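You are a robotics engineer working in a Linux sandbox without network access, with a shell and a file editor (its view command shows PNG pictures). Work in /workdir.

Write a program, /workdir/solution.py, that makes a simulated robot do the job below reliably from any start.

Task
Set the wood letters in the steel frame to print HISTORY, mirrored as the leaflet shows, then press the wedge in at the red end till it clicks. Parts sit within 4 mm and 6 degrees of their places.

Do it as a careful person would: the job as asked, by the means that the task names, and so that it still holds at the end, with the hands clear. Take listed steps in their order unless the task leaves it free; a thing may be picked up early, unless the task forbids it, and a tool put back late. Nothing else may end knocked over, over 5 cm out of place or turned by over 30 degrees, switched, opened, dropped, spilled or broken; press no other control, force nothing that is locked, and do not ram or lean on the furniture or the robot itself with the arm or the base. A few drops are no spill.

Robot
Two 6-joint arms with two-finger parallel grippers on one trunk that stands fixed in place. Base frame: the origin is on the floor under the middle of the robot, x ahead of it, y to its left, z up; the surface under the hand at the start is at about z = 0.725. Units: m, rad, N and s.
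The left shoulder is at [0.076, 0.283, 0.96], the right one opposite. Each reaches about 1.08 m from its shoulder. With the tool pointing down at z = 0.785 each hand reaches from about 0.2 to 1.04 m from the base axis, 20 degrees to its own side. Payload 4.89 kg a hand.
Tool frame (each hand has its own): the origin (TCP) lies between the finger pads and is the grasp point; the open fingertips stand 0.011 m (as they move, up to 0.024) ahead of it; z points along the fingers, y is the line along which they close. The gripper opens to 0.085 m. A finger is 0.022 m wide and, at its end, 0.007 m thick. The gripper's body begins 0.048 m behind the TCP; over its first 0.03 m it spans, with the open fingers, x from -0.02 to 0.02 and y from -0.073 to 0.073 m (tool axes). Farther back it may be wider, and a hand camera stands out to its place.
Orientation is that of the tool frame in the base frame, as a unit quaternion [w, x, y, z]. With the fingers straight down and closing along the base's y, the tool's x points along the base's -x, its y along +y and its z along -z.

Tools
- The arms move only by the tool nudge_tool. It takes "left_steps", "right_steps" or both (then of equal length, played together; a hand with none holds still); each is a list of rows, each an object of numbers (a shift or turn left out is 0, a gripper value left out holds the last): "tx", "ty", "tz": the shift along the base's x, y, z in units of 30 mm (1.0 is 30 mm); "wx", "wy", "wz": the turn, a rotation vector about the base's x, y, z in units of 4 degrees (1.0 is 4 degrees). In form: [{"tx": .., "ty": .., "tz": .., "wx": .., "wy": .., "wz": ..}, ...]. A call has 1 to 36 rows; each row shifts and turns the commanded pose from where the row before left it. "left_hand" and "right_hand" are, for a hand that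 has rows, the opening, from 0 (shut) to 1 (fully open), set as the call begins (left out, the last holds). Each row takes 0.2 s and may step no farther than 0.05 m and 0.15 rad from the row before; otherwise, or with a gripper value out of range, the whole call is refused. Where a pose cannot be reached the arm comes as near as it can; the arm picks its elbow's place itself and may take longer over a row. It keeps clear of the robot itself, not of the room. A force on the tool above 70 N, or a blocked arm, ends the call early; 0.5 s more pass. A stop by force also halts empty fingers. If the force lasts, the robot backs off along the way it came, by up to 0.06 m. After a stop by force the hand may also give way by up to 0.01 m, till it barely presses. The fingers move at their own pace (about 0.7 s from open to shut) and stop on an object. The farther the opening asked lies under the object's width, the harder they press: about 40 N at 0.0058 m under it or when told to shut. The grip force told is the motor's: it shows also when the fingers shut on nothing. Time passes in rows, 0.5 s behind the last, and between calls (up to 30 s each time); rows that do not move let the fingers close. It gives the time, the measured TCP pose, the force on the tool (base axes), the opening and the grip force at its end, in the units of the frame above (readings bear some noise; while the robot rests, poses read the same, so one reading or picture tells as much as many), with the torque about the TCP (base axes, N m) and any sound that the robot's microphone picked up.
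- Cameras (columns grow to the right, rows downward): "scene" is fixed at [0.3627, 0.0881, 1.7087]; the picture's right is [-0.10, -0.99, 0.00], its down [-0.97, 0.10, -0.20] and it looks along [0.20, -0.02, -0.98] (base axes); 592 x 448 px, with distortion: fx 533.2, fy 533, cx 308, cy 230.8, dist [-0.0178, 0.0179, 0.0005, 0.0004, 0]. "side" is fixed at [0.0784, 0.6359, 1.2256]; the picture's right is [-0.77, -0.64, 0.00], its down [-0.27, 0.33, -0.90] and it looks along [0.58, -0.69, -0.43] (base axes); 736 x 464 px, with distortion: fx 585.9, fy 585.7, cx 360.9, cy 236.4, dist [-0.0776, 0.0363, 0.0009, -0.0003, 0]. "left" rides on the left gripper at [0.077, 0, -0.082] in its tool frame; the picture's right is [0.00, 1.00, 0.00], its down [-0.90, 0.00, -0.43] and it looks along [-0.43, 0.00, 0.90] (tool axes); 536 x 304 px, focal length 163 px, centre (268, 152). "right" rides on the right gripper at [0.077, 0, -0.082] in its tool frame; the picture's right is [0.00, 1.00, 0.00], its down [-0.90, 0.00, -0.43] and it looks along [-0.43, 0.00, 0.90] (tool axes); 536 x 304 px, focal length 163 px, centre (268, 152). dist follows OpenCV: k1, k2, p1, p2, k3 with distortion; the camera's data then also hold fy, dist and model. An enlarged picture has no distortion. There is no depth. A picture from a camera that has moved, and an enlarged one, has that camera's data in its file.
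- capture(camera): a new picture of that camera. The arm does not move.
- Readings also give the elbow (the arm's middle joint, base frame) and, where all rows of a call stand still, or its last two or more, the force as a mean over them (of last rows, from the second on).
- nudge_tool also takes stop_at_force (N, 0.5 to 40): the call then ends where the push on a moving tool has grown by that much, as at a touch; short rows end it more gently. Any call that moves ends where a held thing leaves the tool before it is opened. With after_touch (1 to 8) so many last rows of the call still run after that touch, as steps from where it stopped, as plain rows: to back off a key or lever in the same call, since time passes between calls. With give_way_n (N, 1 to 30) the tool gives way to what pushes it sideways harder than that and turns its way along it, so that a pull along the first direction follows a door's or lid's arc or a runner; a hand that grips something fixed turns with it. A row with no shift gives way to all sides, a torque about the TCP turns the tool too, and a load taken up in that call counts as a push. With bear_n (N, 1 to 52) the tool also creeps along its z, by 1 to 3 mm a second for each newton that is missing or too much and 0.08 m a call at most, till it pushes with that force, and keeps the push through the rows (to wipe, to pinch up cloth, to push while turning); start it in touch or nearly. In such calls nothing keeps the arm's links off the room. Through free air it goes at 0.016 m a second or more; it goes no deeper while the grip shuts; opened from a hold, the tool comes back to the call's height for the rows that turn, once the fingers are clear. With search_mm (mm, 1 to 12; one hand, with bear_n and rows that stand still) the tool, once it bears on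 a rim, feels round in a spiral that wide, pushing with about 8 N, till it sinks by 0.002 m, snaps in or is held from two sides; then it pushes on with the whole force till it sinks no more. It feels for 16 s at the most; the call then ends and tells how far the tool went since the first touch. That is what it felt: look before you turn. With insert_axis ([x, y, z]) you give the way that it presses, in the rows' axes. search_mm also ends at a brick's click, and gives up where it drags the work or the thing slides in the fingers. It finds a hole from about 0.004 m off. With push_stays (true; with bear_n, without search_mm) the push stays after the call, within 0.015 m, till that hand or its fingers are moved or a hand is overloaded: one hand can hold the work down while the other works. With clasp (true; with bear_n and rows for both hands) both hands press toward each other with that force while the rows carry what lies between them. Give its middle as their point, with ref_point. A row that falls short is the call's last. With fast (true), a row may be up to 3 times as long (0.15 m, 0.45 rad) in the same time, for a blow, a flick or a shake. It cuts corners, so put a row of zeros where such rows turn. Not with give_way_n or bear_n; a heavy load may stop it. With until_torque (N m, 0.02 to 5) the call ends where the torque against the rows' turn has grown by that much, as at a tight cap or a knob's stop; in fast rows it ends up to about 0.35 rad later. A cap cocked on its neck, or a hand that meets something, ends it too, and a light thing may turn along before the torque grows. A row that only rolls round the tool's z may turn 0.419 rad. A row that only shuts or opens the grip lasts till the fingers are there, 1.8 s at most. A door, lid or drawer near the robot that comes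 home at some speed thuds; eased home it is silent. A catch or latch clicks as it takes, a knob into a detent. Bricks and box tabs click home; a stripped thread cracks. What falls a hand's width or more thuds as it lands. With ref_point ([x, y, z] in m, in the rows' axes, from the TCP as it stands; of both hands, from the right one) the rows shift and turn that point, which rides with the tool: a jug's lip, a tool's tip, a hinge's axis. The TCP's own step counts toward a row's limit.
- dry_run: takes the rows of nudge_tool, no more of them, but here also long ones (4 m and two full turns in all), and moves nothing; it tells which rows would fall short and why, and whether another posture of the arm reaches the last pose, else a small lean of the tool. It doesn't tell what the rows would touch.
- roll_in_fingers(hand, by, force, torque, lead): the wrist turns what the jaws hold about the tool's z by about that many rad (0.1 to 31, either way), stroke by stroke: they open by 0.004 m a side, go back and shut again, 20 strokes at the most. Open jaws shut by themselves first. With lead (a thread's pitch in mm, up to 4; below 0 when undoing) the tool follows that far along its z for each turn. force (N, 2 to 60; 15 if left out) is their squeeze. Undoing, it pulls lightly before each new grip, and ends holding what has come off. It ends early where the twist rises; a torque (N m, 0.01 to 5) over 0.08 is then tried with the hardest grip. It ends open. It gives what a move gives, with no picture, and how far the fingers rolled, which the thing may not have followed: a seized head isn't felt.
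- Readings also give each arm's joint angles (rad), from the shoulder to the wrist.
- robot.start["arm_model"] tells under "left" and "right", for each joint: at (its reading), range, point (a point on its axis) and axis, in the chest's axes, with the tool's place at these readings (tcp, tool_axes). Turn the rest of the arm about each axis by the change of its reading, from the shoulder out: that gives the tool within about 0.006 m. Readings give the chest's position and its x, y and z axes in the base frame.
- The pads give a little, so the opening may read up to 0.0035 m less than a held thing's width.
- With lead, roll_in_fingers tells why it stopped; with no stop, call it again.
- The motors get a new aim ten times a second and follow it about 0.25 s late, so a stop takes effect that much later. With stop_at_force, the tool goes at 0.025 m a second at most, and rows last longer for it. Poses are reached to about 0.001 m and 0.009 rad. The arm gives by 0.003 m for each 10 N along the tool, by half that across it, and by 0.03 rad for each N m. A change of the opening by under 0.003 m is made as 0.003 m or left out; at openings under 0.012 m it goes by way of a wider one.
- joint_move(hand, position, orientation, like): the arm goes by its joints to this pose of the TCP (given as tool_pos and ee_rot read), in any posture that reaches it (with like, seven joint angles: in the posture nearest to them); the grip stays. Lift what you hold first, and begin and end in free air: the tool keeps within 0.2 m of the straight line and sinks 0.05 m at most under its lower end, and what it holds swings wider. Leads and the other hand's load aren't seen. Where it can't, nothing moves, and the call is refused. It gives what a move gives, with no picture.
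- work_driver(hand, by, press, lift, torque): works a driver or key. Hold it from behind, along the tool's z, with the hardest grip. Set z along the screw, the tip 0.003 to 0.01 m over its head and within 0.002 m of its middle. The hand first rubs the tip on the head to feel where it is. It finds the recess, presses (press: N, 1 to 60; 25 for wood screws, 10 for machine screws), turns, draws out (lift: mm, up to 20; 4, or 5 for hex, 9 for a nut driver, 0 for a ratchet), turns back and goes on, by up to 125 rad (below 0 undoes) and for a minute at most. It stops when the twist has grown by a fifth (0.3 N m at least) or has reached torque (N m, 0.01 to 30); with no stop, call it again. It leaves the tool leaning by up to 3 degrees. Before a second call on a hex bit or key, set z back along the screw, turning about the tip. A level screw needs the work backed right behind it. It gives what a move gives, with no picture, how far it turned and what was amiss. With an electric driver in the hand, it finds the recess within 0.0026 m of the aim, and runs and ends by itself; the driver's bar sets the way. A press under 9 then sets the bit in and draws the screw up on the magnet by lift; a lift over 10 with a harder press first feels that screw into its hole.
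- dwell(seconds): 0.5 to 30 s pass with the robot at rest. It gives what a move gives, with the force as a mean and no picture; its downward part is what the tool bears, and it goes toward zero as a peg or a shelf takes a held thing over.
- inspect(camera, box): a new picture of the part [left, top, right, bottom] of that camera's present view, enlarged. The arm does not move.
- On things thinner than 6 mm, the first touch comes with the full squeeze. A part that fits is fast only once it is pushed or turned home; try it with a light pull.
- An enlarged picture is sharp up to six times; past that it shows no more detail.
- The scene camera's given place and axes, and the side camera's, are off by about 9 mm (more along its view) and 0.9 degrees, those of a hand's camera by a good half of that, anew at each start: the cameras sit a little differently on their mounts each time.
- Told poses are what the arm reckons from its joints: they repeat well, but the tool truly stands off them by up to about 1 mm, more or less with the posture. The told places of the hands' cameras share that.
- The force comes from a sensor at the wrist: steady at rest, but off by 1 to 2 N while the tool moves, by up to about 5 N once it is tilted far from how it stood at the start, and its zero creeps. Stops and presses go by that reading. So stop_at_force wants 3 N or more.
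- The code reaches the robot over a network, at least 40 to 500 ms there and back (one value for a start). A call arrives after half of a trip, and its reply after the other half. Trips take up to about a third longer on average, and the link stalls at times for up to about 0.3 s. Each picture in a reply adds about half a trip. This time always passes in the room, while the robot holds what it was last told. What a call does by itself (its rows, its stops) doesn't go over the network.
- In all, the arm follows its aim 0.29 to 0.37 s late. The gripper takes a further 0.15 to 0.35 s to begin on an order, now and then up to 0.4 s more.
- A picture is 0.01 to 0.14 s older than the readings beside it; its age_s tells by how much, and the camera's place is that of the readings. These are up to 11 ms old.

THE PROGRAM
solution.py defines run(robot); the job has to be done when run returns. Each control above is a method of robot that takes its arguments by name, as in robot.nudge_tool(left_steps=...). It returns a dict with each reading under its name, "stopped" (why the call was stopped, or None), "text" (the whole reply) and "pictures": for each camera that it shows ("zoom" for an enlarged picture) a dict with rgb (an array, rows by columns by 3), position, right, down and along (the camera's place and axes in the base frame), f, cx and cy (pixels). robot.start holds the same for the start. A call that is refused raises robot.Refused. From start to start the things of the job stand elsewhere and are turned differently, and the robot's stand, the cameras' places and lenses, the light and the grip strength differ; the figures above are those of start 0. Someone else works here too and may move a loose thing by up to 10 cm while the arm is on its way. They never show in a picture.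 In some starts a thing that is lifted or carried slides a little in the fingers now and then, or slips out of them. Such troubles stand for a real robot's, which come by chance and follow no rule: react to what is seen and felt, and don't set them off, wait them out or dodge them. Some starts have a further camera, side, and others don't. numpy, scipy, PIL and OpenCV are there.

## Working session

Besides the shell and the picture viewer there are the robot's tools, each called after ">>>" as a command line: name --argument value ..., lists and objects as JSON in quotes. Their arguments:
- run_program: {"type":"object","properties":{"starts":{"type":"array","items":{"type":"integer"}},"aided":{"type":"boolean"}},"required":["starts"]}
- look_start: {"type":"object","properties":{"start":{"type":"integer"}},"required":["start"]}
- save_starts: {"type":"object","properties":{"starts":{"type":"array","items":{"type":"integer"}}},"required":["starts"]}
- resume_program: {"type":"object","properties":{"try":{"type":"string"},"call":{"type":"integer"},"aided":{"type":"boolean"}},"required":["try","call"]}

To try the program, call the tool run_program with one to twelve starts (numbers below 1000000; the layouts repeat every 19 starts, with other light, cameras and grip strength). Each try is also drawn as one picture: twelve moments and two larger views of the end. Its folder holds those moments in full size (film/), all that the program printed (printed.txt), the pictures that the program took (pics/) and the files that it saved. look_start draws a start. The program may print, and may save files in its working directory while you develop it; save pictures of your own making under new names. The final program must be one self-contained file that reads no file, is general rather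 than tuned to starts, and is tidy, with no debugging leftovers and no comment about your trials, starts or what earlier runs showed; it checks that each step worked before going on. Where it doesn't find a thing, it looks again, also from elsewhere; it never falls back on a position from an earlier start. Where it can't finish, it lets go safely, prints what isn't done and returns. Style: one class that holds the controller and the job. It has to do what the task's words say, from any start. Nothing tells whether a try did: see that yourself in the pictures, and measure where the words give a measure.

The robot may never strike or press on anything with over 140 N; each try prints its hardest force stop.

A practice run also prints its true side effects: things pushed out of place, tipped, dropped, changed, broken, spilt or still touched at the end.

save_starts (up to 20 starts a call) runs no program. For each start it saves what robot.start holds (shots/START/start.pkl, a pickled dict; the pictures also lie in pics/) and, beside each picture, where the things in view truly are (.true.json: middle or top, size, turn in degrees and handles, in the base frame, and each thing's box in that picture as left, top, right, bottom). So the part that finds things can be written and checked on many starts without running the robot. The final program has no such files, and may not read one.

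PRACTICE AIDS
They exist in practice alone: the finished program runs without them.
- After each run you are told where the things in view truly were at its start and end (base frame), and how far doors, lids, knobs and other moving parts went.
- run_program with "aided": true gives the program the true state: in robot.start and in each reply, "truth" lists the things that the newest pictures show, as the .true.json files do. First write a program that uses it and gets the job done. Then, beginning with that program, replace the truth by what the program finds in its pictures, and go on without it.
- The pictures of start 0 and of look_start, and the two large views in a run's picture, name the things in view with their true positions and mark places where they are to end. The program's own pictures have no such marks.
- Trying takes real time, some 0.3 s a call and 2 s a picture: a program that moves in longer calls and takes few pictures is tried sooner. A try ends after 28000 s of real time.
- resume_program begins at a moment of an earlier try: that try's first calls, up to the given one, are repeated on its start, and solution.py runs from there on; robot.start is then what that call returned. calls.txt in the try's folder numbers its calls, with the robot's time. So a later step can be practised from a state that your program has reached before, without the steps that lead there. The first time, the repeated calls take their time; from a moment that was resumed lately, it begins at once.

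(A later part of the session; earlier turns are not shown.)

View /workdir/runs/040_start3804/film.png

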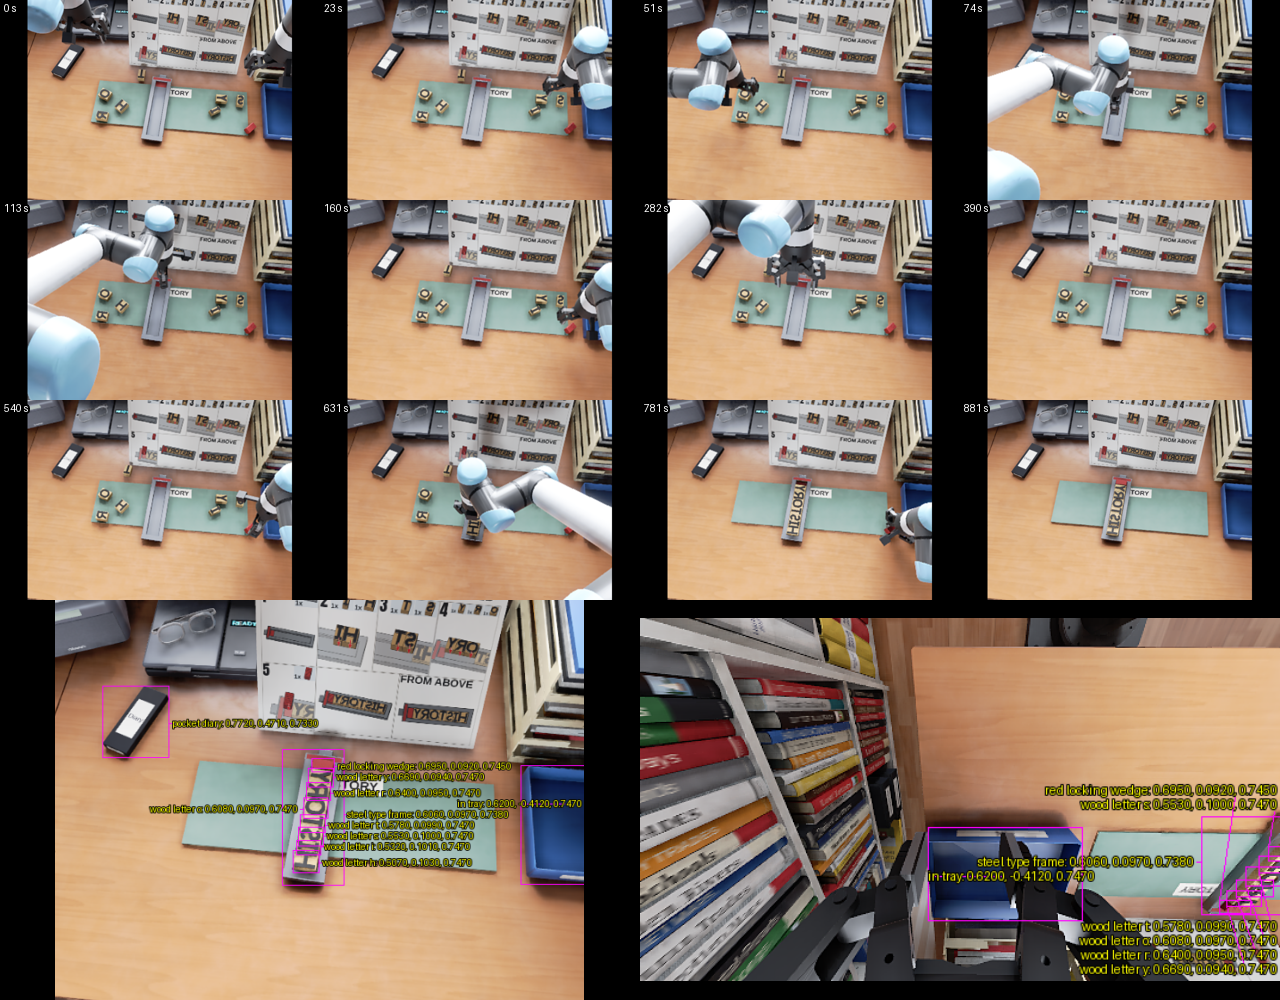

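```bash
cd /workdir && sed -n 1,520p solution.py
```

```text
"""Sets the wood letters HISTORY in the steel frame and locks them with the red wedge.

Everything is measured with the hand cameras, by fitting edge models of the parts to enlarged
pictures. Poses are 4 x 4 matrices in the base frame; units are m, rad and N.
"""
import re
from copy import copy
from functools import lru_cache
from itertools import product
from types import SimpleNamespace

import cv2
import numpy as np
from scipy.optimize import least_squares
from scipy.spatial.transform import Rotation

MM = 0.001
DEG = np.pi / 180
X, Y, Z = np.eye(3)

# A part's origin is the middle of its body; x runs along the line of type, y to the head of the
# letter and z out of its face.
WORD = "HISTORY"
WEDGE = "wedge"
PARTS = (*WORD, WEDGE)
WIDTH = {name: mm * MM for name, mm in zip(PARTS, (32, 18, 24, 26, 34, 30, 28, 20))}
LENGTH, BODY, RELIEF = 40 * MM, 20.4 * MM, 3 * MM
REVERSIBLE = ("H", "I", "S", "O", WEDGE)

# The frame's origin is under the middle of its slot; the red end lies toward -x.
FRAME = "frame"
SLOT = np.array([107.3, 20.45]) * MM
OUTSIDE = SLOT + 16 * MM
FLOOR, RIM = 4 * MM, 14 * MM
STRIPE = np.array([[-120.6, -33.6], [-110.4, 33.6]]) * MM
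PATCH = np.array([[-106.9, -20.0], [-86.9, 20.0]]) * MM

DESK, BOARD = 0.725, 0.731
TRAY_HEIGHT, LEAFLET_WIDTH, LEAFLET_SLOPE = 45 * MM, 0.42, 63 * DEG
WORK_AREA = np.array([[0.24, -0.56], [0.86, 0.56]])
# Where a hand stands to look over the desk: x, y to its own side, and tilt.
OVERVIEWS = ((0.64, 0.18, 8 * DEG), (0.55, 0.09, 16 * DEG), (0.66, 0.29, 4 * DEG), (0.58, 0.24, 12 * DEG))
NEAR_OVERVIEW = (0.53, 0.03, 8 * DEG)
MOST_STEPS = 45

SIDE = {"left": 1, "right": -1}
FULL_OPENING = 0.085
PAD_WIDTH = 22 * MM
TRAVEL_HEIGHT = 0.815
PARKING = np.array([0.40, 0.48, 0.95])
WRIST_LINK, WRIST_TO_TCP, ARM_STRETCH, TWIST_LIMIT = 0.1, 0.242, 0.80, 2.95
TIP_OVER_FOOT = 12 * MM         # keeps the fingers above the frame's rim
ENOUGH_ROOM, AMPLE_ROOM = 2.5 * MM, 5 * MM
SIDE_GIVE = 0.17 * MM           # per newton across the tool
ROW_SHIFT, ROW_TURN, ROWS_PER_CALL = 30 * MM, 4 * DEG, 36

# Pictures are held as (log brightness, log red/green, log blue/green). These mixtures of the three
# rise across the outline of a letter's inked face, into red paint, and from the desk to bare wood.
OFF_INK, REDNESS, GREEN = np.array([(0.35, 1, -1), (0, 1, 1), (1, -1 / 3, -1 / 3)], np.float32)
PLAIN_EDGE, INK_EDGE, RED_EDGE = range(3)

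# How far a fit may stray from its guess (m, rad).
ANY_WAY = (0.01, 0.01, 0.01, 0.3, 0.3, 0.3)
SAME_LEVEL = (1e-3, 1e-3, 1e-6, 1e-5, 1e-5, 0.02)
SIDEWAYS_ONLY = (1e-6, 1e-3, 1e-6, 1e-5, 1e-5, 0.02)
SAME_TILT = (1e-3, 1e-3, 2e-3, 1e-5, 1e-5, 0.02)
BETWEEN_PADS = (0.01, 0.01, 0.01, 1e-5, 0.3, 1e-5)


class Setback(Exception):
    """A step has failed in a way that a new look and a new attempt can mend."""


class Unfinished(Exception):
    """The job cannot be carried on."""


def make_pose(position=(0, 0, 0), axes=np.eye(3)):
    pose = np.eye(4)
    pose[:3, :3], pose[:3, 3] = axes, position
    return pose


def turn(vector):
    return Rotation.from_rotvec(vector).as_matrix()


def turn_between(start, end):
    """The rotation vector that takes one pose's axes to another's."""
    return Rotation.from_matrix(end[:3, :3] @ start[:3, :3].T).as_rotvec()


def swing(start, end):
    """The shortest rotation vector that takes one direction to another."""
    axis = np.cross(start, end)
    return axis / max(np.linalg.norm(axis), 1e-9) * np.arctan2(np.linalg.norm(axis), start @ end)


def shifted(pose, shift=(0, 0, 0), rotation=(0, 0, 0)):
    """The pose shifted, and turned about its own origin, in base axes."""
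    return make_pose(pose[:3, 3] + shift, turn(rotation) @ pose[:3, :3])


def carry(pose, points):
    return points @ pose[:3, :3].T + pose[:3, 3]


def wrap(angle):
    return (angle + np.pi) % (2 * np.pi) - np.pi


def heading(pose):
    return np.arctan2(pose[1, 0], pose[0, 0])


def pointing_down(yaw, tilt=0.0):
    """Tool axes with the fingers down; a positive tilt lifts the camera."""
    return turn(yaw * Z) @ np.diag([-1.0, 1.0, -1.0]) @ turn(tilt * Y)


def grid(*axes):
    return np.stack(np.meshgrid(*axes, indexing="ij"), -1).reshape(-1, len(axes)).astype(float)


def spread(limit, step):
    count = int(limit / step + 1e-6)
    return np.arange(-count, count + 1) * step


def rectangle(low, high):
    return [(low[0], low[1]), (high[0], low[1]), (high[0], high[1]), (low[0], high[1])]


def box(low, high, origin=np.eye(4)):
    """A box as its pose and its half sizes."""
    low, high = np.array(low, float), np.array(high, float)
    return origin @ make_pose((low + high) / 2), np.abs(high - low) / 2


def box_distance(points, solid):
    """How far each point lies outside the box; negative inside it."""
    pose, half = solid
    over = np.abs((points - pose[:3, 3]) @ pose[:3, :3]) - half
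    return np.linalg.norm(np.maximum(over, 0), axis=-1) + np.minimum(over.max(-1), 0)


def box_points(solids):
    """Points spread over the faces of the boxes, their corners among them."""
    clouds = []
    for pose, half in solids:
        shares = grid(*(np.linspace(-1, 1, int(np.sqrt(h / MM) * 1.5) + 1) for h in half))
        clouds.append(carry(pose, shares[np.abs(shares).max(1) == 1] * half))
    return np.concatenate(clouds)


def hidden(points, eye, solids):
    """Which points have one of the boxes between them and the eye."""
    result = np.zeros(len(points), bool)
    for pose, half in solids:
        start = (points - pose[:3, 3]) @ pose[:3, :3]
        way = (eye - points) @ pose[:3, :3] + 1e-12
        ends = (-half - start) / way, (half - start) / way
        enter, leave = np.minimum(*ends).max(1), np.maximum(*ends).min(1)
        result |= (enter < leave) & (leave > 0) & (enter < 1)
    return result


def glyph_outlines(letter):
    """The outlines of a letter's mirrored face, each running with the ink on its left."""
    def arc(centre, radii, first, last):
        angles = np.radians(np.linspace(first, last, abs(last - first) // 15 + 1))
        return [tuple(p) for p in centre + radii * np.c_[np.cos(angles), np.sin(angles)]]

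    def with_half_turn(points):
        return points + [(-x, -y) for x, y in points]

    def with_mirror(points):
        return points + [(-x, y) for x, y in points[::-1]]

    outlines = {
        "H": [with_mirror([(8, -3.25), (8, -18), (14.5, -18), (14.5, 18), (8, 18), (8, 3.25)])],
        "I": [with_mirror([(7.5, -18), (7.5, -11.5), (3.25, -11.5), (3.25, 11.5), (7.5, 11.5), (7.5, 18)])],
        "S": [with_half_turn(arc((0, 7.375), (10.5, 10.625), -90, 160) + arc((0, 7.375), (4, 4.125), 160, -90))],
        "T": [with_mirror([(3.25, -18), (3.25, 11.5), (11.5, 11.5), (11.5, 18)])],
        "O": [with_half_turn(arc((0, 4), (15.5, 14), 0, 180)), with_half_turn(arc((0, 4), (9, 7.5), 180, 0))],
        "R": [[(-13.5, -18), (-6, -18), (1.9, -4.5), (7, -4.5), (7, -18), (13.5, -18), (13.5, 18)]
              + arc((-2.25, 6.75), (11.25, 11.25), 90, 253),
              [(7, 11.5), (7, 2)] + arc((-2.25, 6.75), (4.75, 4.75), 270, 90)],
        "Y": [with_mirror([(3.25, -18), (3.25, -3), (12.75, 18), (5.6, 18), (0, 5.5)])],
    }
    return [np.array(outline) * MM for outline in outlines[letter]]


def edge_points(start, end, face, other_face, kind, spacing):
    """Rows of (point, direction, the normals of the two faces that meet there, kind of edge)."""
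    length = np.linalg.norm(end - start)
    count = int(round(length / spacing))
    return [np.r_[start + (end - start) * (k + 0.5) / count, (end - start) / length, face, other_face, kind]
            for k in range(count)]


def outline_edges(outline, height, kind=PLAIN_EDGE, spacing=2 * MM):
    """Edge points round a level outline that faces up."""
    corners = np.c_[outline, np.full(len(outline), height)]
    rows = []
    for start, end in zip(corners, np.roll(corners, -1, 0)):
        if np.any(start != end):
            outward = np.cross(end - start, Z) / np.linalg.norm(end - start)
            rows += edge_points(start, end, Z, outward, kind, spacing)
    return rows


def body_edges(levels, spacing=3 * MM):
    """Edge points of a body that is given by its half width, half length and z at each level, from the foot up."""
    rings = np.array([[(*corner, z) for corner in rectangle((-x, -y), (x, y))] for x, y, z in levels])
    sides, rises = np.roll(rings, -1, 1) - rings, np.diff(rings, axis=0)
    flanks = np.cross(sides[:-1], rises)
    flanks /= np.linalg.norm(flanks, axis=2, keepdims=True)
    faces = np.concatenate([[[-Z] * 4], flanks, [[Z] * 4]])
    rows = []
    for level, k in product(range(len(rings)), range(4)):
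        corner = rings[level, k]
        rows += edge_points(corner, corner + sides[level, k], *faces[level:level + 2, k], PLAIN_EDGE, spacing)
        if level < len(rises):
            rows += edge_points(corner, corner + rises[level, k], *flanks[level, [k - 1, k]], PLAIN_EDGE, spacing)
    return rows


def build_model(name):
    """The edges of a part or of the frame, and the boxes that it fills."""
    if name == FRAME:
        rows = outline_edges(rectangle(*STRIPE), RIM, RED_EDGE)
        rows += [row for row in outline_edges(rectangle(*PATCH), FLOOR, RED_EDGE) if row[9] > 0.5]
        for half, height, sense in ((OUTSIDE, RIM - MM, 1), (OUTSIDE - MM, RIM, 1),
                                    (SLOT + 1.5 * MM, RIM, -1), (SLOT, RIM - 1.5 * MM, -1)):
            rows += outline_edges(rectangle(-half, half)[::sense], height, spacing=4 * MM)
        solids = [box((*-OUTSIDE, 0), (*OUTSIDE, FLOOR)),
                  box((-OUTSIDE[0] - 16 * MM, -13 * MM, 0), (-OUTSIDE[0], 13 * MM, 9 * MM))]
        for sign in (-1, 1):
            solids += [box((-OUTSIDE[0], sign * SLOT[1], 0), (OUTSIDE[0], sign * OUTSIDE[1], RIM)),
                       box((sign * SLOT[0], -OUTSIDE[1], 0), (sign * OUTSIDE[0], OUTSIDE[1], RIM))]
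        cores = [(pose, half - 1.6 * MM) for pose, half in solids]
    else:
        half = size_of(name) / 2
        if name == WEDGE:
            levels = (7, 18.6, -10.3), (10.1, 20.2, -3.3), (10.1, 20.2, 9.2), (9.3, 19.4, 10.3)
            rows = body_edges(np.array(levels) * MM)
            solids, cores = [box(-half, half)], []
        else:
            rows = body_edges((half + 0.1 * MM * (X + Y)) * [(1, 1, -1), (1, 1, 1)])
            for outline in glyph_outlines(name):
                rows += outline_edges(outline, BODY / 2 + RELIEF, INK_EDGE, 1.5 * MM)
            solids, cores = [box(-half, half + RELIEF * Z)], [box(0.3 * MM - half, half - 0.3 * MM)]
    rows = np.array(rows)
    return SimpleNamespace(points=rows[:, :3], along=rows[:, 3:6], face=rows[:, 6:9], other_face=rows[:, 9:12],
                           kind=rows[:, 12].astype(int), solids=solids, cores=cores)


def paint(outlines, low, high, pixel):
    """A picture of filled outlines over a rectangle, with x along its columns and y along its rows."""
    size = np.round((np.array(high) - low) / pixel).astype(int)
    corner = (np.array(low) + high - size * pixel) / 2
    fine = np.zeros(size[::-1] * 8, np.float32)
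    cv2.fillPoly(fine, [np.round((np.array(o) - corner) / pixel * 8).astype(np.int32) for o in outlines], 1)
    return cv2.GaussianBlur(cv2.resize(fine, tuple(size.tolist()), interpolation=cv2.INTER_AREA), (0, 0), 0.7)


def whiteness(colours):
    return colours[..., 0] - 2 * np.linalg.norm(colours[..., 1:], axis=-1)


def mostly(findings):
    return 2 * sum(findings) > len(findings)


def best_fit(fits):
    return max(fits, key=lambda fit: fit[1])


def borne_out(name, pose, score, expected=False):
    """Whether a fit has found enough of the model's edges; fewer will do where the thing is known to be."""
    inked = score > 0 and name in WORD and axis_up(pose)[2] > 0
    anywhere, where_expected = (0.4, 0.33) if name == FRAME else (0.6, 0.46) if inked else (0.52, 0.38)
    return score >= (where_expected if expected else anywhere)


def size_of(name):
    return np.array([WIDTH[name], LENGTH, BODY])


def ways_round(name):
    """The turns about its face at which a part looks as it should."""
    return (0, np.pi) if name in REVERSIBLE else (0,)


def axis_up(pose):
    """The part's own axis that points most nearly up."""
    index = np.abs(pose[2, :3]).argmax()
    return np.eye(3)[index] * np.sign(pose[2, index])


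def resting(name, place, up, yaw, level=BOARD):
    """The pose of a part that rests on a level surface with this axis of its own up."""
    axes = turn(yaw * Z) @ turn(swing(up, Z) if up[2] > -1 else np.pi * Y)
    return make_pose((*place[:2], level + np.abs(up) @ size_of(name) / 2), axes)


def leaning(poses, angle):
    """Each pose as it is, and tipped by the angle over each of its four sides."""
    axes = (0 * X, X, -X, Y, -Y, Z, -Z) if angle else (0 * X,)
    return [pose @ make_pose(axes=turn(angle * axis)) for pose in poses for axis in axes if not axis @ axis_up(pose)]


def make_grasp(name, up, closing, tip, lean=0.0, drawback=0.0):
    """A hold on a part, in its own axes: the fingers come from `up`, lean about `closing` and end at `tip`."""
    ahead, width = turn(lean * closing) @ -up, np.abs(closing) @ size_of(name)
    axes = np.column_stack([np.cross(closing, ahead), closing, ahead])
    tool = make_pose(tip - ahead * tip_reach(width), axes)
    return SimpleNamespace(tool=tool, grip=np.linalg.inv(tool), width=width, drawback=drawback)


def tip_reach(opening):
    """How far the fingertips stand ahead of the TCP."""
    return np.interp(opening, (0, 0.025, 0.04, 0.051, 0.07, 0.085), (23.7, 23.6, 22.0, 20.4, 16.0, 10.6)) * MM


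def hand_solids(opening):
    """Boxes that enclose the gripper, its camera and the wrist, in the tool frame; the fingers come first."""
    tip, inner, solids = tip_reach(opening), opening / 2, []
    for half_width, thickness, first, last in ((11, 7, 0, 38), (9, 14, 8, 45), (14, 22, 40, 70)):
        for sign in (-1, 1):
            solids.append(box((-half_width * MM, sign * inner, tip - last * MM),
                              (half_width * MM, sign * (inner + thickness * MM), tip - first * MM)))
    span = 0.062 + 0.011 * opening / FULL_OPENING
    return solids + [box((-0.02, -span, -0.078), (0.02, span, -0.048)),
                     box((-0.04, -0.045, -0.1), (0.04, 0.045, -0.078)),
                     box((-0.052, -0.052, -0.28), (0.052, 0.052, -0.1)),
                     box((0.058, -0.022, -0.122), (0.104, 0.022, -0.074))]


@lru_cache(maxsize=None)
def hand_points(opening):
    return box_points(hand_solids(opening))


class Typesetter:
    """The controller and the job."""

    def __init__(self, robot):
        self.robot = robot
        self.reading = robot.start
        self.models = {name: build_model(name) for name in (*PARTS, FRAME)}
        self.lens, self.mount, self.aim, self.shoulder = {}, {}, {}, {}
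        for hand in SIDE:
            picture, arm = robot.start["pictures"][hand], robot.start["arm_model"][hand]
            self.lens[hand] = SimpleNamespace(
                f=picture["f"], centre=np.array([picture["cx"], picture["cy"]]),
                size=np.array(picture["rgb"].shape[1::-1]),
                on_tool=np.linalg.inv(self.tool(hand)) @ self.told_camera(picture))
            self.mount[hand] = np.eye(4)    # the camera's true place, seen from its told one
            self.aim[hand] = self.tool(hand)
            pivot = np.array(arm["point"][0])
            self.shoulder[hand] = (pivot + robot.start["chest position"], (arm["tcp"] - pivot) @ arm["axis"][1])
        self.calibrated = set()
        self.wood_hue = {}      # bare wood as each hand's camera shows it
        self.moves_reckoned = dict.fromkeys(SIDE, 1)
        self.views_ahead, self.overviews = [], {}
        self.furniture = []     # boxes round the leaflet, the back of the desk, the tray and the paper racks
        self.bumps = []         # boxes where the fingers met something that was not seen
        self.poses = {}         # where the frame and the loose parts are
        self.sightings = {}     # the views that each loose part's pose rests on
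        self.seated = {}        # where the set parts are, in the frame's own axes
        self.held = None        # the part in a hand: name, hand, width and pose in the tool frame
        self.unchecked = None   # a part that has to be looked for, and where
        self.doubt_frame = False
        self.clicked = False

    # ---------------------------------------------------------------- what is where

    def pose_of(self, name):
        if self.held and self.held.name == name:
            return self.tool(self.held.hand) @ self.held.grip
        if name in self.seated and FRAME in self.poses:
            return self.poses[FRAME] @ self.seated[name]
        return self.poses.get(name)

    def solids(self, without=()):
        """The boxes filled by the frame and the parts."""
        return [(self.pose_of(name) @ pose, half) for name, model in self.models.items()
                if name not in without and self.pose_of(name) is not None for pose, half in model.solids]

    # ---------------------------------------------------------------- pictures

    @staticmethod
    def told_camera(picture):
        axes = np.column_stack([picture["right"], picture["down"], picture["along"]])
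        return make_pose(picture["position"], Rotation.from_matrix(axes).as_matrix())

    def snap(self, hand, centre, half_height):
        """An enlarged picture of a part of a hand camera's view, given in shares of the view's size."""
        size = self.lens[hand].size
        half = size * np.clip(half_height, 1 / 12, 1 / 2)
        centre = np.clip(size * centre, half, size - half)
        corners = [int(round(value)) for value in (*(centre - half), *(centre + half))]
        return self.develop(hand, self.robot.inspect(camera=hand, box=corners)["pictures"]["zoom"])

    def develop(self, hand, picture):
        red, green, blue = cv2.split(np.log(cv2.GaussianBlur(picture["rgb"].astype(np.float32), (0, 0), 1) + 8))
        tool = self.tool(hand)
        return SimpleNamespace(
            hand=hand, told=self.told_camera(picture), f=picture["f"], size=np.array(red.shape[::-1]),
            centre=np.array([picture["cx"], picture["cy"]]),
            colour=np.dstack([(red + green + blue) / 3, red - green, blue - green]),
            fingers=[(tool @ pose, half) for pose, half in hand_solids(self.opening(hand))[:7]])

    def look(self, hand, point, radius):
        """An enlarged picture of what lies within the radius round the point."""
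        lens = self.lens[hand]
        seen = carry(np.linalg.inv(self.tool(hand) @ lens.on_tool @ self.mount[hand]), point)
        scale = lens.f / max(seen[2], 0.01)
        return self.snap(hand, (lens.centre + scale * seen[:2]) / lens.size, scale * radius / lens.size[1])

    def camera(self, view):
        return view.told @ self.mount[view.hand]

    def project(self, view, points):
        camera = self.camera(view)
        seen = (points - camera[:3, 3]) @ camera[:3, :3]
        return view.centre + view.f * seen[..., :2] / np.maximum(seen[..., 2:], 0.01)

    def pixel_size(self, view, point):
        camera = self.camera(view)
        return (point - camera[:3, 3]) @ camera[:3, 2] / view.f

    @staticmethod
    def sample(image, pixels):
        """The image's values at a table of pixel positions; zero outside it."""
        return np.concatenate([cv2.remap(image, rows.astype(np.float32), None, cv2.INTER_LINEAR)
                               for rows in np.array_split(pixels, len(pixels) // 30000 + 1)])

    def plan_view(self, view, image, height, pixel, yaw=0.0):
        """The image as it lies on a level plane, with each pixel's place and whether it was seen."""
        axes = turn(yaw * Z)[:2, :2]
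        corners = np.array(rectangle(*WORK_AREA)) @ axes
        steps = [np.arange(low, high, pixel) for low, high in zip(corners.min(0), corners.max(0))]
        places = np.dstack(np.meshgrid(*steps)) @ axes.T
        pixels = self.project(view, np.dstack([places, np.full(places.shape[:2], height)]))
        seen = np.all((pixels > 0) & (pixels < view.size - 1) & (places > WORK_AREA[0]) & (places < WORK_AREA[1]), 2)
        return self.sample(image, pixels), places, seen

    # ---------------------------------------------------------------- fitting the models

    def find_edges(self, name, view, pose, reach):
        """For each visible point of the model, the edges that cross its normal within the reach."""
        model, eye = self.models[name], self.camera(view)[:3, 3]
        points = carry(pose, model.points)
        toward = (eye - points) @ pose[:3, :3]
        toward /= np.linalg.norm(toward, axis=1)[:, None]
        facing, other_facing = (model.face * toward).sum(1), (model.other_face * toward).sum(1)
        pixels = self.project(view, points)
        visible = (np.maximum(facing, other_facing) > 0.1) & np.all((pixels > 4) & (pixels < view.size - 5), 1)
        others = [(place, half - 0.8 * MM) for place, half in self.solids((name, *self.seated) if name == FRAME
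                                                                          else (name,))]
        if name == FRAME:
            others += [(pose @ self.seated[part] @ place, half) for part in self.seated
                       for place, half in self.models[part].solids]
        others += [(pose @ place, half) for place, half in model.cores] + view.fingers
        visible[visible] = ~hidden(points[visible], eye, others)
        if visible.sum() < 8:
            return None

        points, pixels = points[visible], pixels[visible]
        along = self.project(view, points + 0.1 * MM * model.along[visible] @ pose[:3, :3].T) - pixels
        along /= np.linalg.norm(along, axis=1)[:, None]
        outward = np.c_[-along[:, 1], along[:, 0]]
        scale = self.pixel_size(view, points.mean(0))
        span = int(reach / scale) + 4
        offsets = np.arange(-span, span + 1)
        lines = np.clip(pixels[:, None] + offsets[:, None] * outward[:, None], 2, view.size - 3)
        profile = np.mean([self.sample(view.colour, lines + k * along[:, None]) for k in (-2, 0, 2)], 0)
        slope = np.gradient(profile, axis=1)

        kind = np.where(facing > 0.2, model.kind, PLAIN_EDGE)[visible]
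        strength = np.linalg.norm(slope, axis=2) / 0.025
        strength[kind == INK_EDGE] = slope[kind == INK_EDGE] @ OFF_INK / 0.04
        strength[kind == RED_EDGE] = slope[kind == RED_EDGE] @ -REDNESS / 0.03
        before, peak, after = strength[:, :-2], strength[:, 1:-1], strength[:, 2:]
        is_peak = (peak > before) & (peak >= after) & (peak > 0.4)
        bend = np.minimum(before - 2 * peak + after, -1e-6)
        return SimpleNamespace(
            view=view, points=model.points[visible], pixels=pixels, outward=outward, scale=scale, kind=kind,
            offset=offsets[1:-1] + is_peak * (before - after) / (2 * bend),
            weight=is_peak * peak ** 2 / (1 + peak ** 2))

    def pull(self, edges, pose, blur):
        """Each point's distance to the edges near it (pixels), their weight, and how the pose moves it."""
        points = carry(pose, edges.points)
        pixels = self.project(edges.view, points)
        gaps = edges.offset - ((pixels - edges.pixels) * edges.outward).sum(1)[:, None]
        weights = edges.weight * np.exp(-0.5 * (gaps / max(blur / edges.scale, 1.0)) ** 2)
        total = weights.sum(1)
        rates = np.column_stack([((self.project(edges.view, points + 1e-5 * axis) - pixels) * edges.outward).sum(1)
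                                 for axis in (X, Y, Z)]) / 1e-5
        return ((weights * gaps).sum(1) / (total + 1e-9), np.minimum(total, 1),
                np.c_[rates, np.cross(points - pose[:3, 3], rates)])

    def fit(self, name, views, guess, reach=3 * MM, freedom=ANY_WAY, axes=np.eye(3)):
        """The pose near the guess that lays the model on the views' edges, and the share of it that they bear out."""
        root = np.kron(np.eye(2), axes) / freedom
        pose, stiffness = guess, root @ root.T
        for blur in (reach / 2, reach / 4, 0.4 * MM, 0.25 * MM):
            found = [edges for view in views if (edges := self.find_edges(name, view, pose, 3 * blur))]
            if not found:
                return guess, 0.0
            for _ in range(6):
                matrix = stiffness.copy()
                vector = stiffness @ np.r_[guess[:3, 3] - pose[:3, 3], turn_between(pose, guess)]
                for edges in found:
                    gaps, weights, rates = self.pull(edges, pose, blur)
                    weights = weights * np.where(edges.kind == PLAIN_EDGE, 0.4, 1) / (1 + blur / edges.scale) ** 2
```

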